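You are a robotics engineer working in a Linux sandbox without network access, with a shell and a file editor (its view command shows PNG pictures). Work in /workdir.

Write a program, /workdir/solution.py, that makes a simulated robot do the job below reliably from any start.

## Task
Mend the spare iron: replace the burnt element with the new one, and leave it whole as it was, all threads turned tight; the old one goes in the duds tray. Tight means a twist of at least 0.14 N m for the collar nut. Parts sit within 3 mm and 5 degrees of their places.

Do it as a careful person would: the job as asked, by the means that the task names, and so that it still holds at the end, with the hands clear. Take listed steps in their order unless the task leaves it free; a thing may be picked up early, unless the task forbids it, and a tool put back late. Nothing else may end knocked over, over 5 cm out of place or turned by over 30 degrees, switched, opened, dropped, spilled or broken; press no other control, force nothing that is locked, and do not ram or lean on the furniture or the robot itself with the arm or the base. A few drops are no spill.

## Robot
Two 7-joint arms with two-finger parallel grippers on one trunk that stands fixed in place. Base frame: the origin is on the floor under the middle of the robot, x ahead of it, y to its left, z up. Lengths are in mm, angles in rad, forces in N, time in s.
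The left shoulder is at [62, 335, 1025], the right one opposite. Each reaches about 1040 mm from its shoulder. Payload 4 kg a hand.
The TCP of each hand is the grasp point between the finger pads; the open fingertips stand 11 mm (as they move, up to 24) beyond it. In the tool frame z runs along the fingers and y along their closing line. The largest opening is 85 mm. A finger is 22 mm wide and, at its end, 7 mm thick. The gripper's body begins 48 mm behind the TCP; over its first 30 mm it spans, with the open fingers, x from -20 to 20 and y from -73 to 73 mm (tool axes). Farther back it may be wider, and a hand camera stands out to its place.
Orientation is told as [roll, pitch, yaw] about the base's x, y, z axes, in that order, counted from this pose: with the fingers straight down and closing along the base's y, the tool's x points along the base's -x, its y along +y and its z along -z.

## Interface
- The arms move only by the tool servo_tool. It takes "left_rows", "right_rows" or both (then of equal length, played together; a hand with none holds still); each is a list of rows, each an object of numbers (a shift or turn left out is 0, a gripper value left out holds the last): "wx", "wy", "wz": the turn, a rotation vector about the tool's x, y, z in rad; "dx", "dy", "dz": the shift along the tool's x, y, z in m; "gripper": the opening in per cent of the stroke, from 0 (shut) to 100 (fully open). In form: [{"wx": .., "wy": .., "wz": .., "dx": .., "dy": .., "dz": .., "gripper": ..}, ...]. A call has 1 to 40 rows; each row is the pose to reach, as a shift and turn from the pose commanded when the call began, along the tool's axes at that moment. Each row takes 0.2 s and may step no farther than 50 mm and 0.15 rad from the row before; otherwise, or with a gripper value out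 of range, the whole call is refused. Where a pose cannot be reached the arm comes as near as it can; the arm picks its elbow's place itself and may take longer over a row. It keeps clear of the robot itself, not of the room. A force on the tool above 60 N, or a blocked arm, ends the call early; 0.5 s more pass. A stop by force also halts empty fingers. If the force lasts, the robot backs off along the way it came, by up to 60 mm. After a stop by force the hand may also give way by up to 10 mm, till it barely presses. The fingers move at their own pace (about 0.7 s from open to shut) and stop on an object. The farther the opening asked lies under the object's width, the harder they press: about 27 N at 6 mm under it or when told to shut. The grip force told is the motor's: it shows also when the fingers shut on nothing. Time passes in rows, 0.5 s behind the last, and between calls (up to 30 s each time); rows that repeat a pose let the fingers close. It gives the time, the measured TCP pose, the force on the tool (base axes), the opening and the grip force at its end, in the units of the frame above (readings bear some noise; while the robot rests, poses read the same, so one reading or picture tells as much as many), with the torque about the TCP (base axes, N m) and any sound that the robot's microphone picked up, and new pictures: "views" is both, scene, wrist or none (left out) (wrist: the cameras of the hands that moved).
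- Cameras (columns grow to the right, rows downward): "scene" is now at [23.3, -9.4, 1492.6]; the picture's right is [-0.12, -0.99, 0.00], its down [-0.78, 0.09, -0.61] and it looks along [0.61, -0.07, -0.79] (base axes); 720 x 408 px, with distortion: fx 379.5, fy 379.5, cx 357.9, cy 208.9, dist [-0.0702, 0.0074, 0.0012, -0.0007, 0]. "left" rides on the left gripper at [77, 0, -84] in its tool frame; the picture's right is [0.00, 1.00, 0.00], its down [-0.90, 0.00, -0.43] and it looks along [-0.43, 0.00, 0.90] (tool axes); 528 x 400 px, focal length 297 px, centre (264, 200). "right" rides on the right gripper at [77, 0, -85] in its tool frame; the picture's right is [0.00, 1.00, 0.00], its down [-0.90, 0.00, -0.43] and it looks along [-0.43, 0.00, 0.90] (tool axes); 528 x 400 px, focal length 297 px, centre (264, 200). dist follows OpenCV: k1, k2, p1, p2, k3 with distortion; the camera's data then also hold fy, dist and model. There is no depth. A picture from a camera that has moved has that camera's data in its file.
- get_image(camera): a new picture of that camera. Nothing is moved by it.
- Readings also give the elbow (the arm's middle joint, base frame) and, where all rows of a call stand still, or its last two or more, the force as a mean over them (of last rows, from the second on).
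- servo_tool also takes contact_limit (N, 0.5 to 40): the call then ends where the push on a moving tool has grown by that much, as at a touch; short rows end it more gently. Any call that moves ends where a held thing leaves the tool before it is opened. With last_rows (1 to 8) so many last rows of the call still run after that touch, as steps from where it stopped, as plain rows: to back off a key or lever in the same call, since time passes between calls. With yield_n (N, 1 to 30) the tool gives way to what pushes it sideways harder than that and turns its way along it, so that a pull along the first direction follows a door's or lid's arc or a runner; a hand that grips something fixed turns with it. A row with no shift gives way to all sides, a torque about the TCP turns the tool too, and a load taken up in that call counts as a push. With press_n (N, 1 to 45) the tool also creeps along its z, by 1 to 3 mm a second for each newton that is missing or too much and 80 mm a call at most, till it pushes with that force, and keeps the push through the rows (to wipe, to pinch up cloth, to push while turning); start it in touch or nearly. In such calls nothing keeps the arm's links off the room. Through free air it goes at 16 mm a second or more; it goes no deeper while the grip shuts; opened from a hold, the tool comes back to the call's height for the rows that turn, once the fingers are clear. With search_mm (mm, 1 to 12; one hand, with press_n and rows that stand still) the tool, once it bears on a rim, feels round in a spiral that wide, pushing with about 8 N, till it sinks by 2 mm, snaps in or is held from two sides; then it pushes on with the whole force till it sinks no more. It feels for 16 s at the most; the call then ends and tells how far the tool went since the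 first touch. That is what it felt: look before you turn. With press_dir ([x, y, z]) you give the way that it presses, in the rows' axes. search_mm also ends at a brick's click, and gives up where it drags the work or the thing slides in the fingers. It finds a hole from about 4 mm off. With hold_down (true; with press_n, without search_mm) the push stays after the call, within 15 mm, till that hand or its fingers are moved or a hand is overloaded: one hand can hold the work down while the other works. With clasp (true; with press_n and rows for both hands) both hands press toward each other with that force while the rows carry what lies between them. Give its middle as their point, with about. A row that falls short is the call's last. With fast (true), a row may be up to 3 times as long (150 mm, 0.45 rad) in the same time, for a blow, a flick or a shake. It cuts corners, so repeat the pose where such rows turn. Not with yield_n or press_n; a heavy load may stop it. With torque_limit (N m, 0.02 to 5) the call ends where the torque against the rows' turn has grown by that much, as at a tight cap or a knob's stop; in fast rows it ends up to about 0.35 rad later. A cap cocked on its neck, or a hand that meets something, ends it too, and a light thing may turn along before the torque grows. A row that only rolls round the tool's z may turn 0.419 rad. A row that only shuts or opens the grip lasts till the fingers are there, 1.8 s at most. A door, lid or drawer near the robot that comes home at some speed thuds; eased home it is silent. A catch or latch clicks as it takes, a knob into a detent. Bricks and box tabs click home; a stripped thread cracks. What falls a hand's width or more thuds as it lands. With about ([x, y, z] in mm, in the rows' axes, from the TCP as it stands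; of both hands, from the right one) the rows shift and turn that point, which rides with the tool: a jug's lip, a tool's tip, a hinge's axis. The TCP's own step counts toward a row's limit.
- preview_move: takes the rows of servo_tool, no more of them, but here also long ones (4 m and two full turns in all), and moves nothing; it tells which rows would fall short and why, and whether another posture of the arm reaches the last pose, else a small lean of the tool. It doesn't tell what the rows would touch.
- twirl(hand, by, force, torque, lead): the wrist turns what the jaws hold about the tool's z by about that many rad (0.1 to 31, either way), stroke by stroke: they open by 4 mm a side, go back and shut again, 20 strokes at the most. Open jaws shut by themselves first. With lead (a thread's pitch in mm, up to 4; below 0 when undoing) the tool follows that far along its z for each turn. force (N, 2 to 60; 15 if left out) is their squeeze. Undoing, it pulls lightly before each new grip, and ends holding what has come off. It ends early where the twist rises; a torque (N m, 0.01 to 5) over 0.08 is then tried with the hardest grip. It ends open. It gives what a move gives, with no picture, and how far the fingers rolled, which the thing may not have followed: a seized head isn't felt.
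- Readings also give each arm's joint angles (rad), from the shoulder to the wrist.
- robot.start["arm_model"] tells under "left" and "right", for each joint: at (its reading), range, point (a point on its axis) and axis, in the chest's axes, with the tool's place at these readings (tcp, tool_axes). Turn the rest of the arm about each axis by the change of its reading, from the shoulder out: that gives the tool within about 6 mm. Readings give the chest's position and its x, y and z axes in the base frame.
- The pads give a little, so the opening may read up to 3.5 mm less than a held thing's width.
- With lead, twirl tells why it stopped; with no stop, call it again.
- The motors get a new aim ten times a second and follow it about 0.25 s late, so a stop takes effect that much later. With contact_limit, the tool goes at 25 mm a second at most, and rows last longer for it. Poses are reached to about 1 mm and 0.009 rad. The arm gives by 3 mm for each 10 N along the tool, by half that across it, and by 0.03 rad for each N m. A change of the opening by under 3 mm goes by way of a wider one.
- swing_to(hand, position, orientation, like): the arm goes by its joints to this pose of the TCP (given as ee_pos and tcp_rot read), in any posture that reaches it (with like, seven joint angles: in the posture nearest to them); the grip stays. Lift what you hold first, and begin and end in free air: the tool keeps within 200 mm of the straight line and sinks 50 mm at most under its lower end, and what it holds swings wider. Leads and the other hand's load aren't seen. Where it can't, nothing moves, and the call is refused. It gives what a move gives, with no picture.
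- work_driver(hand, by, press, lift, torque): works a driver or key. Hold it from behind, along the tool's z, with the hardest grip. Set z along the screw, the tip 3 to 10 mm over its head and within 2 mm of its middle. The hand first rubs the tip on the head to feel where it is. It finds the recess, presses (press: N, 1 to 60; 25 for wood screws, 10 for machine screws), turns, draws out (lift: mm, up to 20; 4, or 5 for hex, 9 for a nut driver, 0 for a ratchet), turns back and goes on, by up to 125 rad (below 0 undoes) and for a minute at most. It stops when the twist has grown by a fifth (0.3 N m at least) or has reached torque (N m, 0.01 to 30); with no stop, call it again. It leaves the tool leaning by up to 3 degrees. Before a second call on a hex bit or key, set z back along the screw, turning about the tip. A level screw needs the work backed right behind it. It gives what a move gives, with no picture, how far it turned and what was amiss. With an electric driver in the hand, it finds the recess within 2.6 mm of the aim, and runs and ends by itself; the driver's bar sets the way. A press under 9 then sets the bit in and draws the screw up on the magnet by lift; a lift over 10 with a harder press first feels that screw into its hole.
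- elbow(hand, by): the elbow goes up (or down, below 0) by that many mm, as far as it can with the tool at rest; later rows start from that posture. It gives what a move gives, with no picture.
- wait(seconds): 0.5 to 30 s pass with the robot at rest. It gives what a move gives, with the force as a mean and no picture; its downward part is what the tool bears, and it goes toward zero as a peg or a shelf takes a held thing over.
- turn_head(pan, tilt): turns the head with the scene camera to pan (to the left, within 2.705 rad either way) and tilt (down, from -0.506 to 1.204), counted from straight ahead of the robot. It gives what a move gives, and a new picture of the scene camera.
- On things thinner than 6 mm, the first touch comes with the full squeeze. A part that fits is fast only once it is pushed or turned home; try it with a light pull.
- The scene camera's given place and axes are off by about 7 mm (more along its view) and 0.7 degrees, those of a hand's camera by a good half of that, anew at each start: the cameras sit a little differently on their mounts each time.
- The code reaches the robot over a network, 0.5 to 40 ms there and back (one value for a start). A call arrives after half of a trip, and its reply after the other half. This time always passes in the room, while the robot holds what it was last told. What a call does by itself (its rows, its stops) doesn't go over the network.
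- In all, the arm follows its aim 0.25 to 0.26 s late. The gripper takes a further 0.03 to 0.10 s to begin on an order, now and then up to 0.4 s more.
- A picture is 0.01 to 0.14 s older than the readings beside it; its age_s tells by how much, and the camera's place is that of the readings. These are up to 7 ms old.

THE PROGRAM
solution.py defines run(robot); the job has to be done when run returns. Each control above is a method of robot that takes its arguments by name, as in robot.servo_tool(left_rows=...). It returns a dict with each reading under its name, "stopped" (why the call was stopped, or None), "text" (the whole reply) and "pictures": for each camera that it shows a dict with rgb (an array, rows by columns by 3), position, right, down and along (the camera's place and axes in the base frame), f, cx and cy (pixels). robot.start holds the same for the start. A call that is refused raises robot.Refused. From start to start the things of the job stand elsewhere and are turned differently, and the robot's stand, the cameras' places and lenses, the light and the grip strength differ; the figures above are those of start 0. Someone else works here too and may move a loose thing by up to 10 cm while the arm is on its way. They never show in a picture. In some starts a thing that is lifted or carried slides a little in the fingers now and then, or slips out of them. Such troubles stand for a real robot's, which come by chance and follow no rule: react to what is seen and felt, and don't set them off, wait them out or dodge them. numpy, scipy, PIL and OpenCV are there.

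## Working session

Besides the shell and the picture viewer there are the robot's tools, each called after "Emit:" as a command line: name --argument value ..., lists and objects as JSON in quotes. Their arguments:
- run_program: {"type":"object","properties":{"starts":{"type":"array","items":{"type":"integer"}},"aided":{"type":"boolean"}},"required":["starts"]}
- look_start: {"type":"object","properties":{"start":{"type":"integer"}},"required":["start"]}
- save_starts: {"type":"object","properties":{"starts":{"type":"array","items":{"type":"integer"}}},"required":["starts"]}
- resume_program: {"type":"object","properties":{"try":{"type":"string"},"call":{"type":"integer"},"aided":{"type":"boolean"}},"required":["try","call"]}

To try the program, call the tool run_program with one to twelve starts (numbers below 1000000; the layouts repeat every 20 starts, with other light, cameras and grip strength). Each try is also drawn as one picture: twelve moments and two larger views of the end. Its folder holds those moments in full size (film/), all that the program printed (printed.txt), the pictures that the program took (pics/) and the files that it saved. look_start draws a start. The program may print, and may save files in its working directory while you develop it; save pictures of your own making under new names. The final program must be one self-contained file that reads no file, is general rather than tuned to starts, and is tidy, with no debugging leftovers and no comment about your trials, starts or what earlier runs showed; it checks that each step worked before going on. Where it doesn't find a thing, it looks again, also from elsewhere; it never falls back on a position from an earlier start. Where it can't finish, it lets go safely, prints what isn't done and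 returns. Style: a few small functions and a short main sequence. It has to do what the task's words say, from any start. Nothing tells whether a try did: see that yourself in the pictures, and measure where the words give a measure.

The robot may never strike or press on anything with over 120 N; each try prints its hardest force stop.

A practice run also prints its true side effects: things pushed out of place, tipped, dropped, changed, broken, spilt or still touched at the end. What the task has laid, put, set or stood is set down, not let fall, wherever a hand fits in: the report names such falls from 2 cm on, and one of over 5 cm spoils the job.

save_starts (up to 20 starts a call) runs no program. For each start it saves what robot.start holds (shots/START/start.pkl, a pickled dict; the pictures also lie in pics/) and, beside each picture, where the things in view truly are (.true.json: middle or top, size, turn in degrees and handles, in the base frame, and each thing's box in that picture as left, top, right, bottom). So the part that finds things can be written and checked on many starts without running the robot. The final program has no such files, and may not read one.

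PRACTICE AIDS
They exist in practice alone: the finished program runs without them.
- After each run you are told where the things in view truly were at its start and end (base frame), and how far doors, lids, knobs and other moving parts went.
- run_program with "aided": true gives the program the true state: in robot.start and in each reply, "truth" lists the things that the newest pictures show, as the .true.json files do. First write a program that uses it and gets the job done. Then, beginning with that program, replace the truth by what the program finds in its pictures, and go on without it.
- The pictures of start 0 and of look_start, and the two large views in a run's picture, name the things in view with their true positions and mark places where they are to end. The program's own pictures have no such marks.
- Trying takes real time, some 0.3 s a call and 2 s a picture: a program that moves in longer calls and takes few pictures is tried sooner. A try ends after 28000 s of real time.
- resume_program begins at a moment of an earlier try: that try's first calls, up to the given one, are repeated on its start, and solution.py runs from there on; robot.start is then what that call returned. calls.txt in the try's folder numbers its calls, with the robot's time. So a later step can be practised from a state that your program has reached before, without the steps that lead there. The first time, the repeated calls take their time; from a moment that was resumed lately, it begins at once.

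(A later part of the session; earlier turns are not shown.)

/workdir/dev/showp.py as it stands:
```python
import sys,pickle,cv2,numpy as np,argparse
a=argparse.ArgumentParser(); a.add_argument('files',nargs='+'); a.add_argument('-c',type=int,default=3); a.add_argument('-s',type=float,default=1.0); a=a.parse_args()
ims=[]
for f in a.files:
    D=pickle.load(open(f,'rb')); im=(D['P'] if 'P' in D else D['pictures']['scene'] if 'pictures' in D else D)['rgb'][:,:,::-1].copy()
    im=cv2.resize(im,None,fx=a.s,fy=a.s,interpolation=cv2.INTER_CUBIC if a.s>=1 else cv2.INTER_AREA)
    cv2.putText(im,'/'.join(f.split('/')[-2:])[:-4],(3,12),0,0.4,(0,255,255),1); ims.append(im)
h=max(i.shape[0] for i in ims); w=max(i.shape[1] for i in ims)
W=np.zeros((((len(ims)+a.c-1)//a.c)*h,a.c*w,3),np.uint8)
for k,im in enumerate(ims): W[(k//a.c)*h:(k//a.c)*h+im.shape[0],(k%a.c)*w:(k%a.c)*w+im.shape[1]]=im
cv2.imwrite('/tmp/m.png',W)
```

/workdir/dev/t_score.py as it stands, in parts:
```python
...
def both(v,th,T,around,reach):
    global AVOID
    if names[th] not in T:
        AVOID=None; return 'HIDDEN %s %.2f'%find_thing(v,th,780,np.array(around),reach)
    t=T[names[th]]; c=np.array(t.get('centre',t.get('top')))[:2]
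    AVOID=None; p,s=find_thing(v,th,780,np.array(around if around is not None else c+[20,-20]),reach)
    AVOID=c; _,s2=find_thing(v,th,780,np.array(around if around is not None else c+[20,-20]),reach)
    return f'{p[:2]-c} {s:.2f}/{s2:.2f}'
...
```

```bash
cd /workdir; sed -i "s/    t=T\[names\[th\]\]; c=/    if names[th] not in T:\n        AVOID=None; return 'HIDDEN %s %.2f'%find_thing(v,th,780,np.array(around),reach)\n    t=T[names[th]]; c=/" dev/t_score.py; python dev/t_score.py s 31 36 > /tmp/s.txt & python dev/t_score.py s 36 40; wait; cat /tmp/s.txt; python dev/showp.py shots/31/start.pkl -c 1
```

```text
36 [   1    3] 1.12/0.35 [   0    3] 0.47/0.27 [   3    6] 0.86/0.15 7
37 [  -8   -3] 1.16/0.32 [ -11   -8] 0.69/0.19 [ -13   -2] 0.92/0.20 8
38 [  -3    4] 1.11/0.35 [  -4    2] 0.59/0.20 [  -1    8] 0.92/0.17 9
39 [ -10   -8] 1.16/0.33 [ -14   -6] 0.56/0.20 [ -17   -9] 0.76/0.21 9
31 [  -8    9] 1.18/0.31 HIDDEN [ 517  260   -0] 0.62 [ -15    9] 0.89/0.24 5
32 [  17   -3] 1.14/0.38 [  20   -3] 0.56/0.21 [  16   -2] 0.88/0.26 8
33 [  -3   13] 1.17/0.33 [  -7   11] 0.57/0.25 [  -6   15] 0.86/0.19 10
34 [  -8   -9] 1.15/0.32 [  -5   -9] 0.55/0.24 [ -11   -2] 0.87/0.18 9
35 [  -5   -8] 1.17/0.32 [ -17   -8] 0.59/0.18 [ -10   -3] 0.90/0.21 7
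```

View /tmp/m.png

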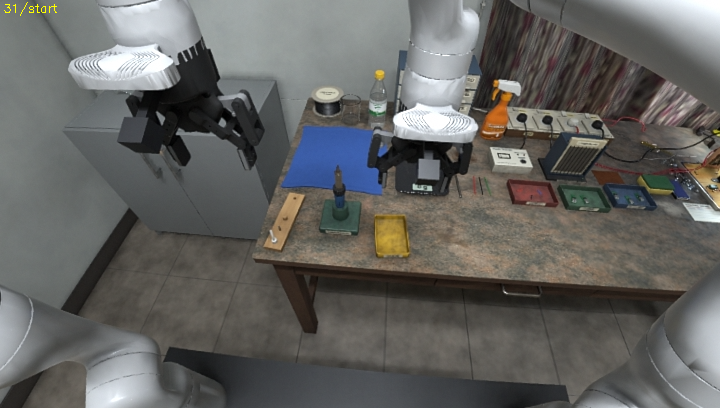

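```bash
cd /workdir; cat dev/main.py dev/dbg.py > solution.py
```

```text
(no output)
```

Emit:
run_program --starts '[41,42,43,45,46,47,48,49,50,51]'

```text
start 41: the program ran to its end; ended at 483 s after 275 calls; force stops 0; side effects: none; picture: runs/016_start41/film.png
truly, at the start (base frame, mm): hollow copper bit middle [450.0, -5.0, 964.0], turned -90.0 degrees; steel barrel middle [450.0, -5.0, 945.0], turned -90.0 degrees; new element middle [345.0, 93.0, 819.0], turned -85.0 degrees; collar nut middle [450.0, -5.0, 913.0], turned -90.0 degrees; duds top [456.0, -151.0, 784.0], turned -96.0 degrees; iron parts block middle [424.0, 101.0, 797.0], turned -85.0 degrees; spare iron stand middle [450.0, -5.0, 847.0], turned -90.0 degrees; duds tray middle [456.0, -151.0, 792.0], turned -96.0 degrees
truly, at the end (base frame, mm): hollow copper bit middle [450.0, -5.0, 964.0], turned -95.0 degrees; steel barrel middle [450.0, -6.0, 945.0], turned -90.0 degrees; collar nut middle [450.0, -5.0, 913.0], turned -48.0 degrees; burnt element middle [460.0, -146.0, 790.0], turned -91.0 degrees; duds top [456.0, -151.0, 784.0], turned -96.0 degrees; scrap tray middle [605.0, -600.0, 791.0], turned -90.0 degrees
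truly, parts that move: parts scale tare button slides from 0 (shut) to 2 (open) mm: -0 at the start, -0 to -0 on the way, -0 at the end
The iron is mended.

start 42: the program ran to its end; ended at 528 s after 283 calls; force stops 0; side effects: none; picture: runs/016_start42/film.png
truly, at the start (base frame, mm): hollow copper bit middle [500.0, -5.0, 964.0], turned -90.0 degrees; steel barrel middle [500.0, -5.0, 945.0], turned -90.0 degrees; new element middle [414.0, 156.0, 819.0], turned -94.0 degrees; collar nut middle [500.0, -5.0, 913.0], turned -90.0 degrees; duds top [493.0, -152.0, 784.0], turned -64.0 degrees; duds tray middle [493.0, -152.0, 792.0], turned -64.0 degrees; spare iron stand middle [500.0, -5.0, 847.0], turned -90.0 degrees; parts scale tare button middle [636.0, -300.0, 799.0], slid to -0.0 (shut 0.0, open 2.0); iron parts block middle [494.0, 150.0, 797.0], turned -94.0 degrees
truly, at the end (base frame, mm): steel barrel middle [499.0, -5.0, 945.0], turned -84.0 degrees; collar nut middle [500.0, -5.0, 913.0], turned -52.0 degrees; burnt element middle [497.0, -149.0, 790.0], turned -61.0 degrees; duds top [493.0, -152.0, 784.0], turned -64.0 degrees
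truly, parts that move: parts scale tare button slides from 0 (shut) to 2 (open) mm: -0 at the start, -0 to -0 on the way, -0 at the end; left table drawer slides from 0 (shut) to 320 (open) mm: 0 at the start, 0 to 0 on the way, 0 at the end
The iron is mended.

start 43: the program ran to its end; ended at 77 s after 51 calls; force stops 0; side effects: none; picture: runs/016_start43/film.png
truly, at the start (base frame, mm): hollow copper bit middle [400.0, -105.0, 964.0], turned -90.0 degrees; steel barrel middle [400.0, -105.0, 945.0], turned -90.0 degrees; new element middle [300.0, 40.0, 819.0], turned -81.0 degrees; collar nut middle [400.0, -105.0, 913.0], turned -90.0 degrees; duds top [408.0, -260.0, 784.0], turned -77.0 degrees; iron parts block middle [379.0, 53.0, 797.0], turned -81.0 degrees; spare iron stand middle [400.0, -105.0, 847.0], turned -90.0 degrees; duds tray middle [408.0, -260.0, 792.0], turned -77.0 degrees; parts scale tare button middle [536.0, -400.0, 799.0], slid to -0.0 (shut 0.0, open 2.0)
truly, at the end (base frame, mm): hollow copper bit middle [400.0, -105.0, 964.0], turned -90.0 degrees; steel barrel middle [400.0, -105.0, 945.0], turned -90.0 degrees; new element middle [300.0, 40.0, 819.0], turned -81.0 degrees; collar nut middle [400.0, -105.0, 913.0], turned -90.0 degrees; duds top [408.0, -260.0, 784.0], turned -77.0 degrees; scrap tray middle [555.0, -700.0, 791.0], turned -90.0 degrees; parts scale tare button middle [536.0, -400.0, 799.0], slid to -0.0 (shut 0.0, open 2.0); solid-core lead middle [580.0, -564.0, 782.0], turned 4.0 degrees; solid-core lead middle [580.0, -542.0, 782.0], turned -1.0 degrees; solid-core lead middle [580.0, -520.0, 782.0], turned -6.0 degrees; flux brush middle [584.0, -464.0, 784.0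], turned 3.0 degrees
truly, parts that move: parts scale tare button slides from 0 (shut) to 2 (open) mm: -0 at the start, -0 to -0 on the way, -0 at the end
Stopped: the parts block cannot be made out. Not done: find the iron, the parts block and the duds tray; undo the collar nut; take off the barrel with its nut; take off the bit; put the burnt element in the duds tray; fit the new element; put the bit back; put the barrel back; tighten the collar nut; check that all is home.

start 45: the program ran to its end; ended at 473 s after 270 calls; force stops 0; side effects: none; picture: runs/016_start45/film.png
truly, at the start (base frame, mm): hollow copper bit middle [500.0, -55.0, 964.0], turned -90.0 degrees; steel barrel middle [500.0, -55.0, 945.0], turned -90.0 degrees; new element middle [414.0, 63.0, 819.0], turned -93.0 degrees; collar nut middle [500.0, -55.0, 913.0], turned -90.0 degrees; duds top [492.0, -204.0, 784.0], turned -114.0 degrees; duds tray middle [492.0, -204.0, 792.0], turned -114.0 degrees; spare iron stand middle [500.0, -55.0, 847.0], turned -90.0 degrees; iron parts block middle [494.0, 59.0, 797.0], turned -93.0 degrees; parts scale tare button middle [636.0, -350.0, 799.0], slid to -0.0 (shut 0.0, open 2.0)
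truly, at the end (base frame, mm): hollow copper bit middle [500.0, -55.0, 964.0], turned -90.0 degrees; steel barrel middle [500.0, -54.0, 945.0], turned -87.0 degrees; collar nut middle [500.0, -55.0, 913.0], turned -47.0 degrees; burnt element middle [499.0, -197.0, 790.0], turned -108.0 degrees; duds top [492.0, -204.0, 784.0], turned -114.0 degrees
truly, parts that move: parts scale tare button slides from 0 (shut) to 2 (open) mm: -0 at the start, -0 to -0 on the way, -0 at the end
The iron is mended.

start 46: the program ran to its end; ended at 513 s after 291 calls; force stops 0; side effects: none; picture: runs/016_start46/film.png
truly, at the start (base frame, mm): hollow copper bit middle [450.0, -105.0, 964.0], turned -90.0 degrees; steel barrel middle [450.0, -105.0, 945.0], turned -90.0 degrees; new element middle [375.0, 10.0, 819.0], turned -85.0 degrees; collar nut middle [450.0, -105.0, 913.0], turned -90.0 degrees; duds top [440.0, -259.0, 784.0], turned -70.0 degrees; iron parts block middle [455.0, 16.0, 797.0], turned -85.0 degrees; spare iron stand middle [450.0, -105.0, 847.0], turned -90.0 degrees
truly, at the end (base frame, mm): hollow copper bit middle [519.0, -155.0, 786.0], turned 6.0 degrees; steel barrel middle [450.0, -105.0, 945.0], turned -92.0 degrees; collar nut middle [450.0, -105.0, 913.0], turned -58.0 degrees; burnt element middle [443.0, -255.0, 790.0], turned -67.0 degrees; duds top [440.0, -259.0, 784.0], turned -70.0 degrees
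truly, parts that move: parts scale tare button slides from 0 (shut) to 2 (open) mm: -0 at the start, -0 to -0 on the way, -0 at the end
Stopped: the bit is not where it should be. Not done: check that all is home.

start 47: the program ran to its end; ended at 567 s after 297 calls; force stops 0; side effects: none; picture: runs/016_start47/film.png
truly, at the start (base frame, mm): hollow copper bit middle [500.0, -5.0, 964.0], turned -90.0 degrees; steel barrel middle [500.0, -5.0, 945.0], turned -90.0 degrees; new element middle [399.0, 121.0, 819.0], turned -76.0 degrees; collar nut middle [500.0, -5.0, 913.0], turned -90.0 degrees; duds top [492.0, -143.0, 784.0], turned -76.0 degrees; iron parts block middle [477.0, 140.0, 797.0], turned -76.0 degrees; spare iron stand middle [500.0, -5.0, 847.0], turned -90.0 degrees; duds tray middle [492.0, -143.0, 792.0], turned -76.0 degrees
truly, at the end (base frame, mm): steel barrel middle [499.0, -6.0, 945.0], turned -89.0 degrees; collar nut middle [500.0, -5.0, 913.0], turned -47.0 degrees; burnt element middle [494.0, -141.0, 790.0], turned -70.0 degrees; duds top [492.0, -143.0, 784.0], turned -76.0 degrees
truly, parts that move: parts scale tare button slides from 0 (shut) to 2 (open) mm: -0 at the start, -0 to -0 on the way, -0 at the end; left table drawer slides from 0 (shut) to 320 (open) mm: 0 at the start, 0 to 0 on the way, 0 at the end
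The iron is mended.

start 48: the program ran to its end; ended at 499 s after 293 calls; force stops 0; side effects: none; picture: runs/016_start48/film.png
truly, at the start (base frame, mm): steel barrel middle [550.0, 45.0, 945.0], turned -90.0 degrees; new element middle [449.0, 160.0, 819.0], turned -92.0 degrees; collar nut middle [550.0, 45.0, 913.0], turned -90.0 degrees; duds top [503.0, -118.0, 784.0], turned -108.0 degrees; iron parts block middle [529.0, 156.0, 797.0], turned -92.0 degrees; spare iron stand middle [550.0, 45.0, 847.0], turned -90.0 degrees; duds tray middle [503.0, -118.0, 792.0], turned -108.0 degrees
truly, at the end (base frame, mm): steel barrel middle [550.0, 45.0, 945.0], turned -86.0 degrees; collar nut middle [550.0, 45.0, 913.0], turned -55.0 degrees; burnt element middle [510.0, -118.0, 790.0], turned -102.0 degrees; duds top [502.0, -118.0, 784.0], turned -108.0 degrees
truly, parts that move: parts scale tare button slides from 0 (shut) to 2 (open) mm: -0 at the start, -0 to -0 on the way, -0 at the end; left table drawer slides from 0 (shut) to 320 (open) mm: 0 at the start, 0 to 0 on the way, 0 at the end
The iron is mended.

start 49: the program ran to its end; ended at 543 s after 319 calls; force stops 0; side effects: none; picture: runs/016_start49/film.png
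truly, at the start (base frame, mm): hollow copper bit middle [500.0, -5.0, 964.0], turned -90.0 degrees; steel barrel middle [500.0, -5.0, 945.0], turned -90.0 degrees; new element middle [401.0, 148.0, 819.0], turned -99.0 degrees; collar nut middle [500.0, -5.0, 913.0], turned -90.0 degrees; duds top [478.0, -162.0, 784.0], turned -114.0 degrees; iron parts block middle [480.0, 136.0, 797.0], turned -99.0 degrees; spare iron stand middle [500.0, -5.0, 847.0], turned -90.0 degrees; duds tray middle [478.0, -162.0, 792.0], turned -114.0 degrees
truly, at the end (base frame, mm): hollow copper bit middle [500.0, -5.0, 964.0], turned -85.0 degrees; steel barrel middle [500.0, -4.0, 945.0], turned -88.0 degrees; collar nut middle [500.0, -5.0, 913.0], turned -52.0 degrees; burnt element middle [488.0, -167.0, 790.0], turned -107.0 degrees; duds top [478.0, -162.0, 784.0], turned -114.0 degrees
truly, parts that move: parts scale tare button slides from 0 (shut) to 2 (open) mm: -0 at the start, -0 to -0 on the way, -0 at the end
The iron is mended.

start 50: the program ran to its end; ended at 591 s after 222 calls; force stops 0; side effects: si bit is still touched; picture: runs/016_start50/film.png
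truly, at the start (base frame, mm): hollow copper bit middle [450.0, -105.0, 964.0], turned -90.0 degrees; steel barrel middle [450.0, -105.0, 945.0], turned -90.0 degrees; new element middle [362.0, 63.0, 819.0], turned -91.0 degrees; collar nut middle [450.0, -105.0, 913.0], turned -90.0 degrees; duds top [415.0, -273.0, 784.0], turned -91.0 degrees; iron parts block middle [442.0, 61.0, 797.0], turned -91.0 degrees; spare iron stand middle [450.0, -105.0, 847.0], turned -90.0 degrees; duds tray middle [415.0, -273.0, 792.0], turned -91.0 degrees
truly, at the end (base frame, mm): hollow copper bit middle [410.0, -214.0, 1064.0], turned -75.0 degrees; steel barrel middle [431.0, 61.0, 827.0], turned -81.0 degrees; new element middle [351.0, 57.0, 819.0], turned -84.0 degrees; collar nut middle [432.0, 61.0, 805.0], turned -36.0 degrees; burnt element middle [450.0, -106.0, 937.0], turned -93.0 degrees; duds top [415.0, -273.0, 784.0], turned -91.0 degrees; spare iron stand middle [450.0, -105.0, 847.0], turned -90.0 degrees; duds tray middle [415.0, -273.0, 792.0], turned -91.0 degrees; parts scale tare button middle [586.0, -400.0, 799.0], slid to -0.0 (shut 0.0, open 2.0); iron parts block middle [431.0, 62.0, 797.0], turned -87.0 degrees; parts scale middle [672.0, -345.0, 789.0], turned -90.0 degrees; flux brush middle [634.0, -464.0, 784.0], turned 3.0 degrees; bench rag middle [723.0, -66.0, 783.0], its own corners [[557.0, 103.0, 784.0], [555.0, -220.0, 783.0], [878.0, -229.0, 784.0], [880.0, 95.0, 783.0]], 100% lying open
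truly, parts that move: parts scale tare button slides from 0 (shut) to 2 (open) mm: -0 at the start, -0 to -0 on the way, -0 at the end
Stopped: the bit does not go on its peg. Not done: take off the bit; put the burnt element in the duds tray; fit the new element; put the bit back; put the barrel back; tighten the collar nut; check that all is home.
The left hand is not clear: the left hand cannot get to [ 413. -259.  910.].

start 51: the program ran to its end; ended at 549 s after 301 calls; force stops 0; side effects: none; picture: runs/016_start51/film.png
truly, at the start (base frame, mm): hollow copper bit middle [550.0, 95.0, 964.0], turned -90.0 degrees; steel barrel middle [550.0, 95.0, 945.0], turned -90.0 degrees; new element middle [446.0, 263.0, 819.0], turned -97.0 degrees; collar nut middle [550.0, 95.0, 913.0], turned -90.0 degrees; duds top [499.0, -52.0, 784.0], turned -84.0 degrees; iron parts block middle [526.0, 253.0, 797.0], turned -97.0 degrees; duds tray middle [499.0, -52.0, 792.0], turned -84.0 degrees; spare iron stand middle [550.0, 95.0, 847.0], turned -90.0 degrees
truly, at the end (base frame, mm): hollow copper bit middle [550.0, 95.0, 964.0], turned -82.0 degrees; steel barrel middle [549.0, 95.0, 945.0], turned -82.0 degrees; collar nut middle [550.0, 95.0, 913.0], turned -52.0 degrees; burnt element middle [500.0, -49.0, 790.0], turned -79.0 degrees; duds top [500.0, -51.0, 784.0], turned -85.0 degrees
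truly, parts that move: parts scale tare button slides from 0 (shut) to 2 (open) mm: -0 at the start, -0 to -0 on the way, -0 at the end
The iron is mended.
```

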